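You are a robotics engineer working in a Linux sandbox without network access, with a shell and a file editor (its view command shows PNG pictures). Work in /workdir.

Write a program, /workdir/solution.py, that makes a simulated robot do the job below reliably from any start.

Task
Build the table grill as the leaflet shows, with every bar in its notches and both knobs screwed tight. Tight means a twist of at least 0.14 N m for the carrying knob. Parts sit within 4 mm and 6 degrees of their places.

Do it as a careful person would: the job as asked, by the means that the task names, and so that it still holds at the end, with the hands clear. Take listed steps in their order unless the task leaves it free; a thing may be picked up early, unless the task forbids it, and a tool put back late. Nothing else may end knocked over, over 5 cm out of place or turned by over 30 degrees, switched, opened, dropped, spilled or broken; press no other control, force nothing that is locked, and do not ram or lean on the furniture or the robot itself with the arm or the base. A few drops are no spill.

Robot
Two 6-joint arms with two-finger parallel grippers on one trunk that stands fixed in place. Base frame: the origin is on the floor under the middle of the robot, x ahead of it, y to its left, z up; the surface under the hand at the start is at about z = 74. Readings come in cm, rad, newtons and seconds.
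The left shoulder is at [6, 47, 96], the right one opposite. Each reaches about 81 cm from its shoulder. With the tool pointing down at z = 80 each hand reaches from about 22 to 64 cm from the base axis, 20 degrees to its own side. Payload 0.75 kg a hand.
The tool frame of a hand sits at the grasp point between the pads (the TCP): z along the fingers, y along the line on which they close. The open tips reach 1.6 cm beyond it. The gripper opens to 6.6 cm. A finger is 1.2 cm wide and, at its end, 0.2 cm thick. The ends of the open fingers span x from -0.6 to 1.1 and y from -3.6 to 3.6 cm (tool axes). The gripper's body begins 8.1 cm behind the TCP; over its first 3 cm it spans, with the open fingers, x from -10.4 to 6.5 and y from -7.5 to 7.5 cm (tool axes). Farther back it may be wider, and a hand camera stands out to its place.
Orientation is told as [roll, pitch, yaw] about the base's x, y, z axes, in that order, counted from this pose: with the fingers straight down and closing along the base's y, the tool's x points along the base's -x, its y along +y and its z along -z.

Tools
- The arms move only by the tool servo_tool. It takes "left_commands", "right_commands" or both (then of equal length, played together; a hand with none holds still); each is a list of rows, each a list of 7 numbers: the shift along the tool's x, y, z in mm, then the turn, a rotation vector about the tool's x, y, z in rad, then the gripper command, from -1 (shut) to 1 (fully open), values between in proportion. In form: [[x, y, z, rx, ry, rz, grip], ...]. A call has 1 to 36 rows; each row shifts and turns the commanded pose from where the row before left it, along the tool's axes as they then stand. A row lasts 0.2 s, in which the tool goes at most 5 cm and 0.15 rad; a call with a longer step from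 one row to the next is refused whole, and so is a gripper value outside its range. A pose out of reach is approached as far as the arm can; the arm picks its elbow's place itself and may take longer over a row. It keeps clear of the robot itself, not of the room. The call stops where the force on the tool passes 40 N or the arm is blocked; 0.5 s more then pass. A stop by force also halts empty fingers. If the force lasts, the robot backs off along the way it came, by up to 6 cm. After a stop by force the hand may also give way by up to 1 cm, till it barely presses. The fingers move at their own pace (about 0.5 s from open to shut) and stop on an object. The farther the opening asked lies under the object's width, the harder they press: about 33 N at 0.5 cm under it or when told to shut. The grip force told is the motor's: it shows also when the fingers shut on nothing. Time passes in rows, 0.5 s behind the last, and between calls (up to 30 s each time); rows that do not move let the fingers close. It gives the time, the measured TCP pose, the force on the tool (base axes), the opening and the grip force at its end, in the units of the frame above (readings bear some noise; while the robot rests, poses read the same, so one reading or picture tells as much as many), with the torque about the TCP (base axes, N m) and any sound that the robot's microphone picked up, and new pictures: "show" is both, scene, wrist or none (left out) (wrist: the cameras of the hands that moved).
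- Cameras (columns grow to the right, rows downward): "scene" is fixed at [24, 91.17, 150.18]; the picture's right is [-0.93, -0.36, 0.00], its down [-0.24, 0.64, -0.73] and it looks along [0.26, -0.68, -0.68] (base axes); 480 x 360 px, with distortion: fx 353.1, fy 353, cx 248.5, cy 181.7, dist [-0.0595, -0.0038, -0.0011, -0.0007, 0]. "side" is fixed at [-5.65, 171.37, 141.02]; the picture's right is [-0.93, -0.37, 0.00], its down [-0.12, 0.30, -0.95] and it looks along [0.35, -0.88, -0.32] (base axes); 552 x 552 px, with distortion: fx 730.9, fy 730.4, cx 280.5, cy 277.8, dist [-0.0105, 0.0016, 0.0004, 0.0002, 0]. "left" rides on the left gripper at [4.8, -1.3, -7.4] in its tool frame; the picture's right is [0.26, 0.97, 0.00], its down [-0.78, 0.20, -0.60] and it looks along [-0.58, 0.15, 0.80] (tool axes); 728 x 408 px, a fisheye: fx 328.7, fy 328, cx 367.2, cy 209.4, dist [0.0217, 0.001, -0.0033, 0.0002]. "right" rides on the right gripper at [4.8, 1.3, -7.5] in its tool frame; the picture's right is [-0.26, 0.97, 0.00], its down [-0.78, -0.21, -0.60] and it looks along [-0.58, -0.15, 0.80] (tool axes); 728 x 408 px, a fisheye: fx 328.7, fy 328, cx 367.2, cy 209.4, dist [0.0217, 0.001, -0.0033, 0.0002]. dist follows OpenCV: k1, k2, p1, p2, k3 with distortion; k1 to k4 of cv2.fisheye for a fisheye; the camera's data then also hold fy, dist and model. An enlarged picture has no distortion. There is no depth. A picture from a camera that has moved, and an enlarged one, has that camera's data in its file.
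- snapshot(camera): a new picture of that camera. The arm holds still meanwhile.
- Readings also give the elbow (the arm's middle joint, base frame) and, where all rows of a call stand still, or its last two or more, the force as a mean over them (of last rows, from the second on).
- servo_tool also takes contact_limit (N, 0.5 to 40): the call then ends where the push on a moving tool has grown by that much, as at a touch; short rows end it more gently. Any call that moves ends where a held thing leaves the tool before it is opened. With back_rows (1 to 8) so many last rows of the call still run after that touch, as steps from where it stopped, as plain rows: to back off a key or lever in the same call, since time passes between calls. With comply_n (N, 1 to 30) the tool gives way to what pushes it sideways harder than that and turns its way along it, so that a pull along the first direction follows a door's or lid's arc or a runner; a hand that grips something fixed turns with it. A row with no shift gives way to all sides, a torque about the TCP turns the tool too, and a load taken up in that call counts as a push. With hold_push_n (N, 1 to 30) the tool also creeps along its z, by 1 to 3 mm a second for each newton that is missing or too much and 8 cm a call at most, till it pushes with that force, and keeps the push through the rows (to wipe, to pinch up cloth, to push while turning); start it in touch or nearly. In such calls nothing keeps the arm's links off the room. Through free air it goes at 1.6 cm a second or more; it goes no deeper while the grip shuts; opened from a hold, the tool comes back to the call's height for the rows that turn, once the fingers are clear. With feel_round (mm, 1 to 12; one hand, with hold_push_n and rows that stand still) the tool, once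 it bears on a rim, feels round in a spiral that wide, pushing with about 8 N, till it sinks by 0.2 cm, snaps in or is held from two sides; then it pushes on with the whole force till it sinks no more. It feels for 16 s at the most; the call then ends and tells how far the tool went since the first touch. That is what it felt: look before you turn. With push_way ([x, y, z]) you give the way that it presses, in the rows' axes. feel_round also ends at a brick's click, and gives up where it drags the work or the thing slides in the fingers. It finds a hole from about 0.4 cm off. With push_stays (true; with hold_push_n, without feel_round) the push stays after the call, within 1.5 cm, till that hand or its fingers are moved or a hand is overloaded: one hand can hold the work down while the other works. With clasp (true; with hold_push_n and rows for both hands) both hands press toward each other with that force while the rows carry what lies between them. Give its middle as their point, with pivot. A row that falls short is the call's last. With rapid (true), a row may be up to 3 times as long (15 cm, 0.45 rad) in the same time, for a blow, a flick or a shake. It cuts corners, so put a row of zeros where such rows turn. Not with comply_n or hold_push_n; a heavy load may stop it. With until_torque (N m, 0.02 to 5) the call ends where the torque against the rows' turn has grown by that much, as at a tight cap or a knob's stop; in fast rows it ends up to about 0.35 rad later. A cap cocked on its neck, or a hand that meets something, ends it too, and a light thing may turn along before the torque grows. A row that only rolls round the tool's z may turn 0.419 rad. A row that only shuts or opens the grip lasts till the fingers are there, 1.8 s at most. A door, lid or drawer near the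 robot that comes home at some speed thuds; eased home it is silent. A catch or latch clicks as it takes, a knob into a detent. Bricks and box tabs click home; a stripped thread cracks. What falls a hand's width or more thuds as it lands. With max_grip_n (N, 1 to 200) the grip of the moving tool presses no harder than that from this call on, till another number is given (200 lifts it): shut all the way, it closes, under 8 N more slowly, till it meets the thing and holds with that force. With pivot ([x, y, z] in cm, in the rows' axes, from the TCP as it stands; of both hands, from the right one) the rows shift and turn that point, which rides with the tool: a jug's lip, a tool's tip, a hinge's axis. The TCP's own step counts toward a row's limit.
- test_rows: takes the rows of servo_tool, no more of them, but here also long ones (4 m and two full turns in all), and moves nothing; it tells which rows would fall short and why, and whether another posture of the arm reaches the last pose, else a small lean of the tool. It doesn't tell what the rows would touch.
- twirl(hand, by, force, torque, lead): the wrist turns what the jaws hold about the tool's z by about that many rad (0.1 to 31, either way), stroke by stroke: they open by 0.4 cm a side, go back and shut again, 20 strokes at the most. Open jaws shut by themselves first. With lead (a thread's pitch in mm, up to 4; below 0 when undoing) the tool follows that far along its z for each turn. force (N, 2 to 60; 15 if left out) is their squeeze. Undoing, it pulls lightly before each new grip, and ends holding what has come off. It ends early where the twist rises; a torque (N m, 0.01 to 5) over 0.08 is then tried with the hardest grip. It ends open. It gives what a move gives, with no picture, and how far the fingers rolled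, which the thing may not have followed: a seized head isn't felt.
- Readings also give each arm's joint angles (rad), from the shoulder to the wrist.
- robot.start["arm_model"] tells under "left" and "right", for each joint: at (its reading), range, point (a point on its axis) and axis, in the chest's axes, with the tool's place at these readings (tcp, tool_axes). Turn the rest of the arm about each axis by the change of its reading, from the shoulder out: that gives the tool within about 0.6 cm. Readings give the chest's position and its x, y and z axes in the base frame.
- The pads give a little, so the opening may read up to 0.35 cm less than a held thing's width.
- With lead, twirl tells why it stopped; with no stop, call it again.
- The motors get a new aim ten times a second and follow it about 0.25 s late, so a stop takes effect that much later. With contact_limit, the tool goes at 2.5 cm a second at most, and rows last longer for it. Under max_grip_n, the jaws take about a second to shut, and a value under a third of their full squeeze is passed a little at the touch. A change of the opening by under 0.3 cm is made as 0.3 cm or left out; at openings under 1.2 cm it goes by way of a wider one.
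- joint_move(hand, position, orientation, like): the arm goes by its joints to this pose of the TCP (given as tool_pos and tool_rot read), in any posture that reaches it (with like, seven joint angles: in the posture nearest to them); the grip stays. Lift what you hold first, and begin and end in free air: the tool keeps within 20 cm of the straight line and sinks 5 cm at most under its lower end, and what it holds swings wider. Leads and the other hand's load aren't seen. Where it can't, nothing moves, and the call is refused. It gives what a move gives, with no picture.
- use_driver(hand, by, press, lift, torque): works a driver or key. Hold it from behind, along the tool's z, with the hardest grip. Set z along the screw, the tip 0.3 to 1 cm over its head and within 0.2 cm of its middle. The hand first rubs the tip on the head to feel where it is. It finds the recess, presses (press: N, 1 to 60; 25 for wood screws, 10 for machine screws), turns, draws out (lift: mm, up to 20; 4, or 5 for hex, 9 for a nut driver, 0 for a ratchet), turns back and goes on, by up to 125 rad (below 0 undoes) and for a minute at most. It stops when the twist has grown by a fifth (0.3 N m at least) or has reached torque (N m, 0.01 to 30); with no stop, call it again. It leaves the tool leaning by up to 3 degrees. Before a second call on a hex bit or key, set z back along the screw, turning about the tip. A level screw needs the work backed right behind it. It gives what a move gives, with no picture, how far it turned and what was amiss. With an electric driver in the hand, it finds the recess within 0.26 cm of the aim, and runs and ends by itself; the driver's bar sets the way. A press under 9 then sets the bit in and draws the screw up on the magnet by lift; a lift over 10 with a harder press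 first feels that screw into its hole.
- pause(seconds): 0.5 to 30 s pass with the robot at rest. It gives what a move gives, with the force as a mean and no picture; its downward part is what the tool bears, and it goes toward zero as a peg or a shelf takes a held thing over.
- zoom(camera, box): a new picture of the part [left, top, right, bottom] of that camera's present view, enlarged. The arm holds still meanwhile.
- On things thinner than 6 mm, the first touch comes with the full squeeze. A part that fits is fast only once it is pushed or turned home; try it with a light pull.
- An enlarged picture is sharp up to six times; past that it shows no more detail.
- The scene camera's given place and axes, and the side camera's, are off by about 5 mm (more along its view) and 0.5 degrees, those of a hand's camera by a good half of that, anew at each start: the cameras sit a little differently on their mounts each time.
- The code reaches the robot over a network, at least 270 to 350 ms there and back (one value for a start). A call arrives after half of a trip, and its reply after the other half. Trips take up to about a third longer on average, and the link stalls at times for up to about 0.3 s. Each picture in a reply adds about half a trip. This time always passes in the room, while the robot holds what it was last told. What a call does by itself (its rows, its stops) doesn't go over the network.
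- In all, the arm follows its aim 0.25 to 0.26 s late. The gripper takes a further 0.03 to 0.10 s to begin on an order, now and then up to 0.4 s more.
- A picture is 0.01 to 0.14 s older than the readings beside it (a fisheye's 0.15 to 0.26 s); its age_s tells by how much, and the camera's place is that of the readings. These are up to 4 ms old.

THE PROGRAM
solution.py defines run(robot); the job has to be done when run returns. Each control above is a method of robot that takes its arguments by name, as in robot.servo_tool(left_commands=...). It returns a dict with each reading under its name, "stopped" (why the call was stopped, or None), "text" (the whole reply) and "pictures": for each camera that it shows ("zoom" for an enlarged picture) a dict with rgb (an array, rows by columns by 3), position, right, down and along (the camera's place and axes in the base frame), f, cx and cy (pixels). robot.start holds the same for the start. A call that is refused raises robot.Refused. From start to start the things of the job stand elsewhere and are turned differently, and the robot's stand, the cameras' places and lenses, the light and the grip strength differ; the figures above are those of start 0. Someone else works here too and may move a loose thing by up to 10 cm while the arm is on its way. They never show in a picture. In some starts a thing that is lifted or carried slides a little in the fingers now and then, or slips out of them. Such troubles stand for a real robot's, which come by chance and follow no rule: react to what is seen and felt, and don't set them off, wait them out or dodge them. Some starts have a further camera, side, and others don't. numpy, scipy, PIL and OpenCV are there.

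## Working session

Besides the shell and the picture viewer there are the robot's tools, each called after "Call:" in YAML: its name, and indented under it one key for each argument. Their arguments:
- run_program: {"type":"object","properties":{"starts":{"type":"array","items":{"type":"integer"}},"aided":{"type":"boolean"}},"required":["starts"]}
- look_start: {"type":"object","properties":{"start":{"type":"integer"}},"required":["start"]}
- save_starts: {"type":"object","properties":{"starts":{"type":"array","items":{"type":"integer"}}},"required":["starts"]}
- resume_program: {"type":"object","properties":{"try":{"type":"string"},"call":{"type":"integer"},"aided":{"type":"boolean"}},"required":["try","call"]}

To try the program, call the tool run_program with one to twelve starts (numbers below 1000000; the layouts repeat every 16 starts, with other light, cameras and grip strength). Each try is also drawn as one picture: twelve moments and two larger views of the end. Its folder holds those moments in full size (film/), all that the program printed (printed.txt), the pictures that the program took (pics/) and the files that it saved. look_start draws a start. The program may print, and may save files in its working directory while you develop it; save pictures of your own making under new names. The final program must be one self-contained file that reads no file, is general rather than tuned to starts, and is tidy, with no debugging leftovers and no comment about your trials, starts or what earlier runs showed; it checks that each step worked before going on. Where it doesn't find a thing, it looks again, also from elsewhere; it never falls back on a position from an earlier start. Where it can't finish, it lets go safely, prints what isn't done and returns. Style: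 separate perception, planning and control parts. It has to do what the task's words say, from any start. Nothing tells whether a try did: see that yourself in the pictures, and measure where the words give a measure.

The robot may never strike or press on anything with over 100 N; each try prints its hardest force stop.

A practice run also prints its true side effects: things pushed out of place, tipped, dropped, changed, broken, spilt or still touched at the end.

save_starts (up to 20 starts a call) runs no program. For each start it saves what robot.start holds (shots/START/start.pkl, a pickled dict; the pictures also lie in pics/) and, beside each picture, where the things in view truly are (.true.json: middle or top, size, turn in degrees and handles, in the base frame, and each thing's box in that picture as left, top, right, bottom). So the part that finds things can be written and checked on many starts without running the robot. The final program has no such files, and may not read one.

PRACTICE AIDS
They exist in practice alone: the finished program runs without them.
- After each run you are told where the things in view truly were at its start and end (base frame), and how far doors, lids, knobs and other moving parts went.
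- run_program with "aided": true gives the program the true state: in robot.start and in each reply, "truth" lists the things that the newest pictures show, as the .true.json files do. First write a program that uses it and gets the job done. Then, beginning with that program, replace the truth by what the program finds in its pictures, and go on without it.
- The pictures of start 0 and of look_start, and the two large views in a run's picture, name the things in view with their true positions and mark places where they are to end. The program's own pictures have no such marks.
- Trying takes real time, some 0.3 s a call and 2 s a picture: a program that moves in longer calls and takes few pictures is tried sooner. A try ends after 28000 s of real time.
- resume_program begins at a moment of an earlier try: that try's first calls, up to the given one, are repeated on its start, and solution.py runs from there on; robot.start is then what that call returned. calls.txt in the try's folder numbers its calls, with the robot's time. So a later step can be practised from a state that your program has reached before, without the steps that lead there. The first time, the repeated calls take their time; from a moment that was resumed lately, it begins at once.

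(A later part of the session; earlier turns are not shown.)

```bash
cd /workdir/dev; ls; wc -l src/*.py; cat build.sh; cat src/10_geometry.py src/20_models.py
```

```text
a2.py
a3.py
a4.py
a_log.py
armfit.pkl
armfit.py
armfit2.py
armfit3.py
b1.py
b2.py
b3.py
b4.py
b5.py
b6.py
base0.py
bg.py
build.sh
d1.py
d1.txt
d2.py
d2.txt
debug.py
dry.py
e1.py
ed.py
exp1.py
exp2.py
fb.py
fb2.py
fb3.py
fb4.py
fb5.py
fb_T.pkl
fb_T2.pkl
fb_T3.pkl
fb_T4.pkl
fb_T5.pkl
fg.py
fg2.py
fg3.py
fg_P.pkl
fg_P2.pkl
g1.py
geo.py
h1.py
lay.py
layouts.pkl
lib.py
m1.py
mfit.py
moved.py
ortho.py
p1.py
p2.py
p3.py
p4.py
parts0.py
pat.py
pfit.py
rk.py
rk2.py
rk_P.pkl
rk_T.pkl
sheet.py
sol.py
sol_old.py
src
src_bak1
src_bak2
t.py
t1.py
t_fric.py
t_hand.py
t_survey.py
   252 src/10_geometry.py
   250 src/20_models.py
   269 src/30_measure.py
   235 src/40_detect.py
    90 src/45_gauge.py
   116 src/50_paths.py
    67 src/55_views.py
   237 src/60_plan.py
   123 src/62_drag.py
   227 src/70_control.py
   447 src/80_job.py
  2313 total
#!/bin/bash
# usage: build.sh [extra files...]  -> /workdir/solution.py ; dev/sol.py is the same without extras
cd /workdir/dev; cat src/*.py > sol.py; cat src/*.py "$@" > ../solution.py; python3 -m py_compile ../solution.py && wc -l ../solution.py
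"""Builds the table grill with two arms and their hand cameras.

Perception finds the parts by their colours and then measures them by fitting the edges of
their models to the pictures.  Planning chooses where the firebox is to stand, the grips, the
viewpoints and the ways.  Control moves the soft arms against their friction.  The job, at the
end of the file, works through the leaflet and checks each step.

Lengths are in cm and angles in rad; a pose is a 4 x 4 matrix in the base frame.
"""
import itertools
import math
from dataclasses import dataclass, field, replace
from functools import lru_cache

import cv2
import numpy as np
from numpy.linalg import inv
from scipy import ndimage
from scipy.optimize import linear_sum_assignment
from scipy.spatial.distance import cdist
from scipy.spatial.transform import Rotation

TABLE = 74.0
UP = np.array([0.0, 0.0, 1.0])
UPRIGHT = np.eye(4)


class Trouble(Exception):
    """A step did not go as planned; the text says how."""


# ======================================================================================
# Geometry
# ======================================================================================

def unit(v):
    v = np.asarray(v, float)
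    return v / (np.linalg.norm(v, axis=-1, keepdims=True) + 1e-12)


def rot(v):
    return cv2.Rodrigues(np.asarray(v, float))[0]


def rotvec(R):
    return Rotation.from_matrix(R).as_rotvec()


def about(axis, angle):
    """The rotation about coordinate axis 0, 1 or 2."""
    c, s = math.cos(angle), math.sin(angle)
    if axis == 2:
        return np.array([[c, -s, 0], [s, c, 0], [0, 0, 1.0]])
    if axis == 1:
        return np.array([[c, 0, s], [0, 1.0, 0], [-s, 0, c]])
    return np.array([[1.0, 0, 0], [0, c, -s], [0, s, c]])


def pose(R=None, p=(0, 0, 0)):
    T = np.eye(4)
    T[:3, 3] = p
    if R is not None:
        T[:3, :3] = R
    return T


def upright(x, y, yaw=0.0, z=TABLE):
    return pose(about(2, yaw), (x, y, z))


def yaw_of(T):
    return math.atan2(T[1, 0], T[0, 0])


def wrap(angle):
    return (angle + np.pi) % (2 * np.pi) - np.pi


def shifted(T, d):
    T = np.array(T)
    T[..., :3, 3] += d
    return T


def apply(T, X):
    return np.asarray(X, float) @ T[:3, :3].T + T[:3, 3]


def twist(d):
    """The pose made of a shift d[:3] and a rotation vector d[3:]."""
    return pose(rot(d[3:]), d[:3])


def untwist(T):
    return np.r_[T[:3, 3], rotvec(T[:3, :3])]


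def adjoint(T):
    """Takes small twists from the frame T to the frame in which T is given."""
    R = T[:3, :3]
    return np.block([[R, np.cross(T[:3, 3], R.T).T], [np.zeros((3, 3)), R]])


def blend(A, B, t):
    return A @ twist(t * untwist(inv(A) @ B))


def pose_between(local, placed):
    """The pose on the table that takes two points of a thing to where they have got to."""
    (x0, y0, _), (x1, y1, _) = np.subtract(*local), np.subtract(*placed)
    R = about(2, math.atan2(y1, x1) - math.atan2(y0, x0))
    x, y, _ = np.mean(placed, 0) - R @ np.mean(local, 0)
    return pose(R, (x, y, TABLE))


def nearest_rotation(M):
    u, _, vt = np.linalg.svd(M)
    return u @ vt


class Solid:
    """A convex body between two matching polygons.

    Where the body is round, its facet edges show only on its silhouette: "mantle" marks the
    edges that join the polygons as such, "ends" those of the polygons themselves.
    """

    def __init__(self, a, b, smooth=None):
        self.a, self.b, self.smooth = np.asarray(a, float), np.asarray(b, float), smooth

    def moved(self, T):
        return Solid(apply(T, self.a), apply(T, self.b), self.smooth)

    def edges(self):
        a, b = self.a, self.b
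        on_ends = np.arange(3 * len(a)) < 2 * len(a)
        smooth = (on_ends & (self.smooth == "ends")) | (~on_ends & (self.smooth == "mantle"))
        return np.r_[a, b, a], np.r_[np.roll(a, -1, 0), np.roll(b, -1, 0), b], smooth

    def planes(self):
        a, b = self.a, self.b
        a1, b1 = np.roll(a, -1, 0), np.roll(b, -1, 0)
        n = unit(np.r_[np.cross(b1 - a, b - a1), [np.cross(a, a1).sum(0)], [np.cross(b, b1).sum(0)]])
        p = np.r_[(a + a1 + b + b1) / 4, [a.mean(0)], [b.mean(0)]]
        n *= np.sign(((p - (a.mean(0) + b.mean(0)) / 2) * n).sum(1))[:, None]
        return np.c_[n, -(n * p).sum(1)]


def prism(polygon, low, high, axis=2):
    polygon = np.asarray(polygon, float)
    return Solid(np.insert(polygon, axis, low, 1), np.insert(polygon, axis, high, 1))


def box(x0, x1, y0, y1, z0, z1):
    return prism([(x0, y0), (x1, y0), (x1, y1), (x0, y1)], z0, z1)


def cone(r0, r1, z0, z1, centre=(0, 0), n=20):
    angles = np.arange(n) * 2 * np.pi / n
    circle = np.c_[np.cos(angles), np.sin(angles)]
    return Solid(np.insert(centre + r0 * circle, 2, z0, 1), np.insert(centre + r1 * circle, 2, z1, 1), "mantle")


def lathe(profile, centre=(0, 0), n=20):
    """The ring that a convex (radius, height) profile sweeps."""
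    r, z = np.transpose(profile)
    cuts = [np.c_[centre[0] + r * np.cos(a), centre[1] + r * np.sin(a), z] for a in np.linspace(0, 2 * np.pi, n + 1)]
    return [Solid(a, b, "ends") for a, b in zip(cuts, cuts[1:])]


def socket(x, y, half_x, half_y, wall, z0, z1, lead, lead_depth):
    """Four walls round a rectangular opening with a chamfered lead-in."""
    def cut(centre, half, s):
        return [(centre + s * half, z0), (centre + s * (half + wall), z0), (centre + s * (half + wall), z1),
                (centre + s * (half + lead), z1), (centre + s * half, z1 - lead_depth)]
    return [solid for s in (-1, 1) for solid in (
        prism(cut(x, half_x, s), y - half_y - wall, y + half_y + wall, 1),
        prism(cut(y, half_y, s), x - half_x - wall, x + half_x + wall, 0))]


def mirrored(polygon):
    return [(-x, z) for x, z in polygon]


class Body:
    """A union of convex solids that points and rays can be tested against."""

    def __init__(self, solids):
        self.solids = solids
        planes = [solid.planes() for solid in solids]
        self.planes = np.concatenate(planes).astype("f4")
        self.first = np.cumsum([0] + [len(p) for p in planes[:-1]])
        self.corners = np.concatenate([np.r_[solid.a, solid.b] for solid in solids])
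        self.low, self.high = self.corners.min(0), self.corners.max(0)
        self.boxes = np.float32([[f(np.r_[solid.a, solid.b], 0) for solid in solids] for f in (np.min, np.max)])
        self.centre, self.radius = (self.low + self.high) / 2, np.linalg.norm(self.high - self.low) / 2

    def distance(self, X):
        """A lower bound of the points' distances, below zero inside."""
        X = X.astype("f4")
        heights = np.maximum.reduceat(X @ self.planes[:, :3].T + self.planes[:, 3], self.first, 1)
        beyond = sum(np.square(x[:, None] - np.clip(x[:, None], low, high)) for x, low, high in zip(X.T, *self.boxes.swapaxes(1, 2)))
        return np.where(heights > 0, np.maximum(heights, np.sqrt(beyond)), heights).min(1)

    def hides(self, eye, X, grow=0.0):
        """Which of the points this body, grown a little, hides from the eye."""
        rays = X - eye
        along = np.clip(rays @ (self.centre - eye) / (rays * rays).sum(1), 0, 1)
        hidden = np.linalg.norm(eye + along[:, None] * rays - self.centre, axis=1) < self.radius + 2 * grow
        if hidden.any():
            start = (self.planes[:, :3] @ eye + self.planes[:, 3] - grow).astype("f4")
            slope = rays[hidden].astype("f4") @ self.planes[:, :3].T
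            with np.errstate(divide="ignore", invalid="ignore"):
                t = -start / slope
            enter = np.maximum.reduceat(np.where(slope < 0, t, 0), self.first, 1)
            leave = np.minimum.reduceat(np.where(slope >= 0, t, 1), self.first, 1)
            hidden[hidden] = (np.maximum(enter, 0) < np.minimum(leave, 1)).any(1)
        return hidden


class Shape(Body):
    """A body with sample points along the edges of its surface."""

    def __init__(self, solids, step=0.4, wanted=None):
        super().__init__(solids)
        A, B, smooth = (np.concatenate(part) for part in zip(*(solid.edges() for solid in solids)))
        length = np.linalg.norm(B - A, axis=1)
        count = np.where(length > 0.15, np.maximum(1, np.round(length / step)), 0).astype(int)
        edge = np.repeat(np.arange(len(A)), count)
        X = A[edge] + np.concatenate([(np.arange(n) + 0.5) / n for n in count if n])[:, None] * (B - A)[edge]
        D = unit(B - A)[edge]
        # A small ring of probes round a sample tells a true edge from a seam between two solids.
        u = unit(np.cross(D, [0.31, 0.53, 0.79]))
        ring = np.stack([np.cos(a) * u + np.sin(a) * np.cross(D, u) for a in np.arange(48) * np.pi / 24 + 0.013])
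        inside = np.stack([self.distance(X + 0.01 * probe) < 0 for probe in ring])
        filled = inside.sum(0)
        keep = ((filled > 0) & (filled < 46) & (np.abs(filled - 24) > 2)) | (smooth[edge] & (filled < 30))
        keep &= np.isin(np.arange(len(X)), np.unique(np.c_[X, np.abs(D)].round(2), axis=0, return_index=True)[1])
        if wanted:
            keep &= wanted(X)
        self.points, self.directions, self.smooth = X[keep], D[keep], smooth[edge][keep]
        self.normals = unit(-(ring * inside[:, :, None]).sum(0))[keep]
        self.spacing = (length / np.maximum(count, 1))[edge][keep]

    def visible(self, eye):
        """The indices of the edge samples that show from the eye."""
        X = self.points + 0.004 * self.normals
        rays = unit(X - eye)
        across = np.linalg.norm(np.cross(rays, self.directions), axis=1)
        sharp = ~self.smooth | (np.abs((rays * self.normals).sum(1)) < 0.16 * across)
        index = np.flatnonzero(sharp & (across > 0.17))
        return index[~self.hides(eye, X[index])]


# ======================================================================================
# Models of the things.  Each stands upright on its origin with its length along x; the
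# firebox has its grease ring toward -y.
# ======================================================================================

def plate(polygons, thickness):
    return [prism(polygon, -thickness / 2, thickness / 2, 1) for polygon in polygons]


def firebox_solids():
    solids = [box(-11.4, 11.4, -7, 7, 2.0, 2.4), cone(2.07, 2.07, 2.0, 2.4, (0, -9.1))]
    solids += socket(0, 0, 11.1, 6.7, 0.3, 2.4, 4.2, 0.08, 0.13)
    solids += socket(0, 8.14, 10.05, 0.18, 0.3, 2.0, 4.6, 0.14, 0.24)
    solids += lathe([(1.67, 2.4), (2.07, 2.4), (2.07, 3.4), (1.82, 3.4), (1.67, 3.25)], (0, -9.1))
    for x in (-7.2, 0, 7.2):
        solids += socket(x, 0, 2.67, 5.57, 0.315, 2.4, 3.0, 0.15, 0.22)
    for s in (-1, 1):
        solids += socket(s * 12.05, 0, 0.25, 6.55, 0.3, 2.0, 5.0, 0.15, 0.25)
        solids += [box(s * 6.2, s * 6.8, *rest) for rest in (
            (-7.78, -7.0, 2.0, 6.6), (-10.18, -6.82, 6.6, 7.18), (-10.18, -9.68, 7.18, 8.18), (-7.32, -6.82, 7.18, 8.18))]
        solids += [box(s * 9.7, s * 11.1, t * 5.4, t * 6.8, 0, 2.0) for t in (-1, 1)]
    return solids


def brick_solids():
    return [box(-5.5, 5.5, -2.6, 2.6, 0, 2.6)]


def cup_solids():
    return [cone(1.48, 1.6, 0, 0.12), cone(1.6, 1.6, 0.12, 0.45)] + lathe([(1.32, 0.45), (1.6, 0.45), (1.6, 3.2), (1.32, 3.2)])


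def gutter_solids():
    floor = [box(*sides, 0, 0.12) for s in (-1, 1) for sides in ((s * 0.6, s * 10, -1.1, 1.1), (-1, 1, s * 0.6, s * 1.1))]
    drain = lathe([(0.4, 0), (0.9, 0), (0.9, 0.12), (0.4, 0.12)], n=12)
    return floor + drain + socket(0, 0, 9.85, 0.95, 0.15, 0.12, 1.7, 0.001, 0.01)


def frame_solids():
    ear = [(5.06, 6.5), (6.5, 6.5), (6.5, 7.5), (5.18, 7.5), (5.06, 7.3)]
    return plate([[(-6.5, 0.3), (-6.2, 0), (6.2, 0), (6.5, 0.3), (6.5, 6.5), (-6.5, 6.5)], ear, mirrored(ear),
                  [(-4.54, 6.5), (4.54, 6.5), (4.54, 7.3), (4.42, 7.5), (-4.42, 7.5), (-4.54, 7.3)],
                  [(-2.6, 7.5), (2.6, 7.5), (0.9, 9.2), (-0.9, 9.2)]], 0.4) + [
        cone(0.7, 0.7, 9.1, 9.6), cone(0.29, 0.29, 9.6, 10.8)]


def bearer_solids():
    foot = [(12.44, 0), (13.1, 0), (13.1, 0.8), (12.31, 0.8), (12.31, 0.15)]
    end = [(9, 1.6), (13.1, 1.6), (13.1, 2.4), (9.8, 2.4)]
    teeth = [[(x - 1.8, 1.6), (x + 1.8, 1.6), (x + 1, 2.4), (x - 1, 2.4)] for x in (-7.2, -3.6, 0, 3.6, 7.2)]
    return plate([[(-13.1, 0.8), (13.1, 0.8), (13.1, 1.6), (-13.1, 1.6)], foot, mirrored(foot), end, mirrored(end),
                  [(-11.66, 0), (11.66, 0), (11.79, 0.15), (11.79, 0.8), (-11.79, 0.8), (-11.79, 0.15)]] + teeth, 0.4)


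def bar_solids():
    slope = [(0, 0.3), (0.9, 1.2), (0.69, 1.29), (0, 0.6)]
    lip = [(0.9, 1.2), (0.9, 1.9), (0.69, 1.9), (0.69, 1.29)]
    leg = [(0, 0), (0.7, 0), (0.7, 1.05), (0, 0.35)]
    return ([prism(p, -7.5, 7.5, 0) for p in (slope, mirrored(slope), lip, mirrored(lip))]
            + [prism(p, s * 5.2, s * 5.67, 0) for p in (leg, mirrored(leg)) for s in (-1, 1)])


def back_plate_solids():
    half = [(9.7, 0), (10, 0.3), (10, 8.84), (8.34, 10.5)]
    return plate([half + mirrored(half)[::-1]], 0.26)


def knob_solids():
    return [cone(1.1, 1.1, 0, 1.33), cone(1.1, 1.5, 1.33, 1.8), cone(1.5, 1.5, 1.8, 3.2), cone(1.5, 1.1, 3.2, 3.6)]


def rack_solids():
    """The wooden rack; its plates stand across it, along x."""
    walls = [2.1, 0.3, -0.3, -4.0, -4.6, -8.35, -8.85, -12.35, -12.85, -16.4, -16.8, -18.75]
    return [box(-4.5, 4.5, -19.4, 2.1, 0, 0.5)] + [box(-2.8, 2.8, a, b, 0.5, 2.37) for a, b in zip(walls[::2], walls[1::2])]


def leaflet_solids():
    """The leaflet on its stand; it faces -y."""
    return [prism([(-0.4, 0), (15.4, 26.2), (18, 0)], -21, 21, 0)]


MODELS = {"firebox": firebox_solids, "brick": brick_solids, "cup": cup_solids, "gutter": gutter_solids,
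          "frame": frame_solids, "bearer": bearer_solids, "bar": bar_solids, "back plate": back_plate_solids,
          "knob": knob_solids, "rack": rack_solids, "leaflet": leaflet_solids}


@lru_cache(None)
def shape_of(kind):
    return Shape(MODELS[kind](), {"firebox": 0.6, "leaflet": 1.0}.get(kind, 0.3))


@lru_cache(None)
def frame_top():
    return Shape(frame_solids(), 0.15, lambda X: X[:, 2] > 7.6)


# The foot of a frame's stud, and how high above it a knob rests before it is turned.
STUD, THREAD = np.array([0.0, 0.0, 9.6]), 0.62
PLATES, ROUND = ("frame", "bearer", "back plate"), ("cup", "knob")
RACK_SLOTS = [(kind, upright(0, y, z=1.0)) for kind, y in (
    ("frame", 0), ("frame", -4.3), ("bearer", -8.6), ("bearer", -12.6), ("back plate", -16.6))]

# How a part may lie when it has fallen.
FALLEN = {kind: [pose(about(0, angle), (0, 0, height)) for angle, height in ways] for kind, ways in {
    "brick": [(np.pi / 2, 2.6)], "cup": [(np.pi / 2, 1.6)], "gutter": [(np.pi / 2, 1.1), (np.pi, 1.7)],
    "frame": [(1.52, 0.2)], "bearer": [(np.pi / 2, 0.2)], "bar": [(1.4, 0.69), (np.pi, 1.9)],
    "back plate": [(np.pi / 2, 0.13)], "knob": [(1.35, 1.07)]}.items()}

# The leaflet's steps in their order: the kind of part and its seats in the firebox's frame.
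STEPS = [
    ("brick", [upright(x, 0, np.pi / 2, 2.4) for x in (-7.2, 0, 7.2)]),
    ("cup", [upright(0, -9.1, 0, 2.4)]),
    ("gutter", [upright(0, -8.5, 0, 7.2)]),
    ("frame", [upright(x, 0, np.pi / 2, 2.4) for x in (-12.05, 12.05)]),
    ("bearer", [upright(0, y, 0, 8.1) for y in (4.8, -4.8)]),
    ("bar", [upright(x, 0, np.pi / 2, 9.4) for x in (-9, -5.4, -1.8, 1.8, 5.4, 9)]),
    ("back plate", [upright(0, 8.14, 0, 2.4)]),
    ("knob", [upright(x, 0, 0, 12.0) for x in (-12.05, 12.05)]),
]


@dataclass(eq=False)
class Thing:
    """Something on the table; the firebox or the rack may be its carrier, and it may be in a seat."""
    kind: str
    T: np.ndarray
    carrier: "Thing" = None
    seat: np.ndarray = None
    tight: bool = False

    @property
    def shape(self):
        return shape_of(self.kind)

    @property
    def middle(self):
        return apply(self.T, self.shape.centre)


# ======================================================================================
# Model of the robot.  An arm's joints are waist, shoulder, elbow, forearm roll, wrist bend
# and wrist roll.
# ======================================================================================

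SHOULDERS = {"left": np.array([6.0, 47.0, 96.0]), "right": np.array([6.0, -47.0, 96.0])}
UPPER_ARM, FOREARM, HAND = np.array([6.0, 0.0, 30.0]), 30.0, 20.0
JOINT_LOW = np.array([-2.6, -1.5, 0.52, -2.0, 0.2, -2.85])
JOINT_HIGH = np.array([2.6, 1.21, 2.9, 2.0, 2.1, 2.85])
FINGERS_DOWN = np.diag([-1.0, 1.0, -1.0])
WIDE_OPEN = 6.6
FINGERTIP = np.array([0.4, 0.0, 1.55])
STAND = Body([box(-30, 18.5, -75, 75, 0, 83.5), box(-30, 2, -14, 14, 0, 170)]
             + [cone(11, 11, 83, 102, shoulder[:2], 8) for shoulder in SHOULDERS.values()])


def joint_frames(side, q):
    """The points and axes of the six joints, and the pose of the tool."""
    waist = about(2, q[0])
    fore = waist @ about(1, q[1] + q[2])
    rolled = fore @ about(2, q[3])
    R = rolled @ about(1, q[4]) @ about(2, q[5])
    shoulder = SHOULDERS[side]
    elbow = shoulder + waist @ about(1, q[1]) @ UPPER_ARM
    wrist = elbow + FOREARM * fore[:, 2]
    return (np.array([shoulder, shoulder, elbow, elbow, wrist, wrist]),
            np.array([UP, waist[:, 1], waist[:, 1], fore[:, 2], rolled[:, 1], R[:, 2]]),
            pose(R, wrist + HAND * R[:, 2]))


def tool_pose(side, q):
    return joint_frames(side, q)[2]


def joints_for(side, T):
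    """The elbow-up joint angles for tool poses, or for the nearest ones where they lie too far."""
    x, y, z = np.moveaxis(T[..., :3, 3] - HAND * T[..., :3, 2] - SHOULDERS[side], -1, 0)
    upper, crank = math.hypot(UPPER_ARM[0], UPPER_ARM[2]), math.atan2(UPPER_ARM[0], UPPER_ARM[2])
    bend = np.arccos(np.clip((x * x + y * y + z * z - upper ** 2 - FOREARM ** 2) / (2 * upper * FOREARM), -1, 1))
    waist = np.arctan2(y, x)
    lean = np.arctan2(np.hypot(x, y), z) - np.arctan2(FOREARM * np.sin(bend), upper + FOREARM * np.cos(bend))
    cos, sin, pitch = np.cos(waist)[..., None], np.sin(waist)[..., None], (lean + bend)[..., None]
    outward, sideways = cos * T[..., 0, :3] + sin * T[..., 1, :3], cos * T[..., 1, :3] - sin * T[..., 0, :3]
    across = np.cos(pitch) * outward - np.sin(pitch) * T[..., 2, :3]
    along = np.sin(pitch) * outward + np.cos(pitch) * T[..., 2, :3]
    return np.stack([waist, lean - crank, bend + crank, np.arctan2(sideways[..., 2], across[..., 2]),
                     np.arccos(np.clip(along[..., 2], -1, 1)), np.arctan2(along[..., 1], -along[..., 0])], -1)


def joint_room(q):
    """How far postures keep from the nearest joint limit."""
    return np.minimum(q - JOINT_LOW, JOINT_HIGH - q).min(-1)


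def gravity_torques(side, q):
    """The arm's own weight at its joints, in N m."""
    points, axes, T = joint_frames(side, q)
    weights = [(8.0, 1, (points[1] + 2 * points[2]) / 3), (7.0, 3, 0.4 * points[2] + 0.6 * points[4]),
               (8.0, 5, apply(T, (0.0, 0.0, -12.0)))]
    torques = np.zeros(6)
    for weight, last, at in weights:
        lever = (at - points)[:last + 1] / 100
        torques[:last + 1] += weight * (lever[:, 0] * axes[:last + 1, 1] - lever[:, 1] * axes[:last + 1, 0])
    return torques


def finger_solids(gap, whole=True):
    """Both fingers in the tool's frame: their tapering ends and, if whole, their roots."""
    def slab(outline, s, inner, outer):
        return Solid(*[[(x, s * (gap / 2 + 0.1 * (1.55 - z) + depth(z)), z) for x, z in outline] for depth in (inner, outer)])
    solids = []
    for s in (-1, 1):
        solids.append(slab([(-0.11, 1.55), (0.9, 1.55), (1.78, -3), (-1.74, -3)], s, lambda z: 0, lambda z: 0.67 - 0.33 * z))
        if whole:
            solids += [slab(outline, s, lambda z: 0, lambda z: 1.9) for outline in (
                [(1.78, -3), (2.3, -5.5), (-2.8, -5.5), (-1.74, -3)],
                [(2.1, -4.3), (3.0, -5.1), (3.2, -5.9), (2.6, -6.9), (2.6, -8.5), (-2.2, -8.5), (-3.0, -5.9)])]
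        else:
            solids.append(slab([(0.29, -0.25), (0.83, -3), (-0.7, -3)], s, lambda z: -0.012, lambda z: 0.05))
    return solids


@lru_cache(None)
def fingers(gap):
    return Body(finger_solids(gap))


@lru_cache(None)
def hand_balls(gap):
    """Balls (x, y, z, radius) that cover the hand, fine at the fingertips."""
    balls = [(0, y, -10.6, 2.5) for y in (-5, -2.5, 0, 2.5, 5)] + [(0, 0, z, 4.0) for z in (-13.5, -17, -21)]
    balls += [(x, y, -8.9, 0.9) for x in (-0.9, 0.9) for y in (-6.5, -5.2, -3.9, 3.9, 5.2, 6.5)] + [(-5.5, 0, -12.5, 2.5)]
    balls += [(5.2, y, -8.6, 1.5) for y in (-1.3, 1.3)] + [(-9.4, y, -12.4, 2.6) for y in (-1.0, 1.0)]
    for s in (-1, 1):
        for z in (1.45, 1.1, 0.7, 0.2, -0.4, -1.1, -1.9, -2.8, -4.0, -5.5, -7.2):
            radius = min(0.33 - 0.165 * z, 1.22 + 0.05 * z)
            low, high = max(0.45 + 0.36 * (z - 2.5), -3.0) - 0.2 + radius, min(1.2 - 0.19 * z + 0.8 * (z < -5), 3.2) - radius
            for x in np.linspace(low, high, max(2, round((high - low) / max(radius, 0.3)))):
                balls.append((x, s * (gap / 2 + 0.1 * (1.55 - z) + radius), z, radius))
    return np.array(balls)


def arm_balls(side, q, gap):
    """Balls that cover the forearm and the hand."""
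    points, _, T = joint_frames(side, q)
    hand = hand_balls(round(gap, 1))
    forearm = points[2] + np.linspace(0, 0.85, 6)[:, None] * (points[4] - points[2])
    return np.r_[np.c_[forearm, np.full(6, 4.0)], np.c_[apply(T, hand[:, :3]), hand[:, 3]]]
```

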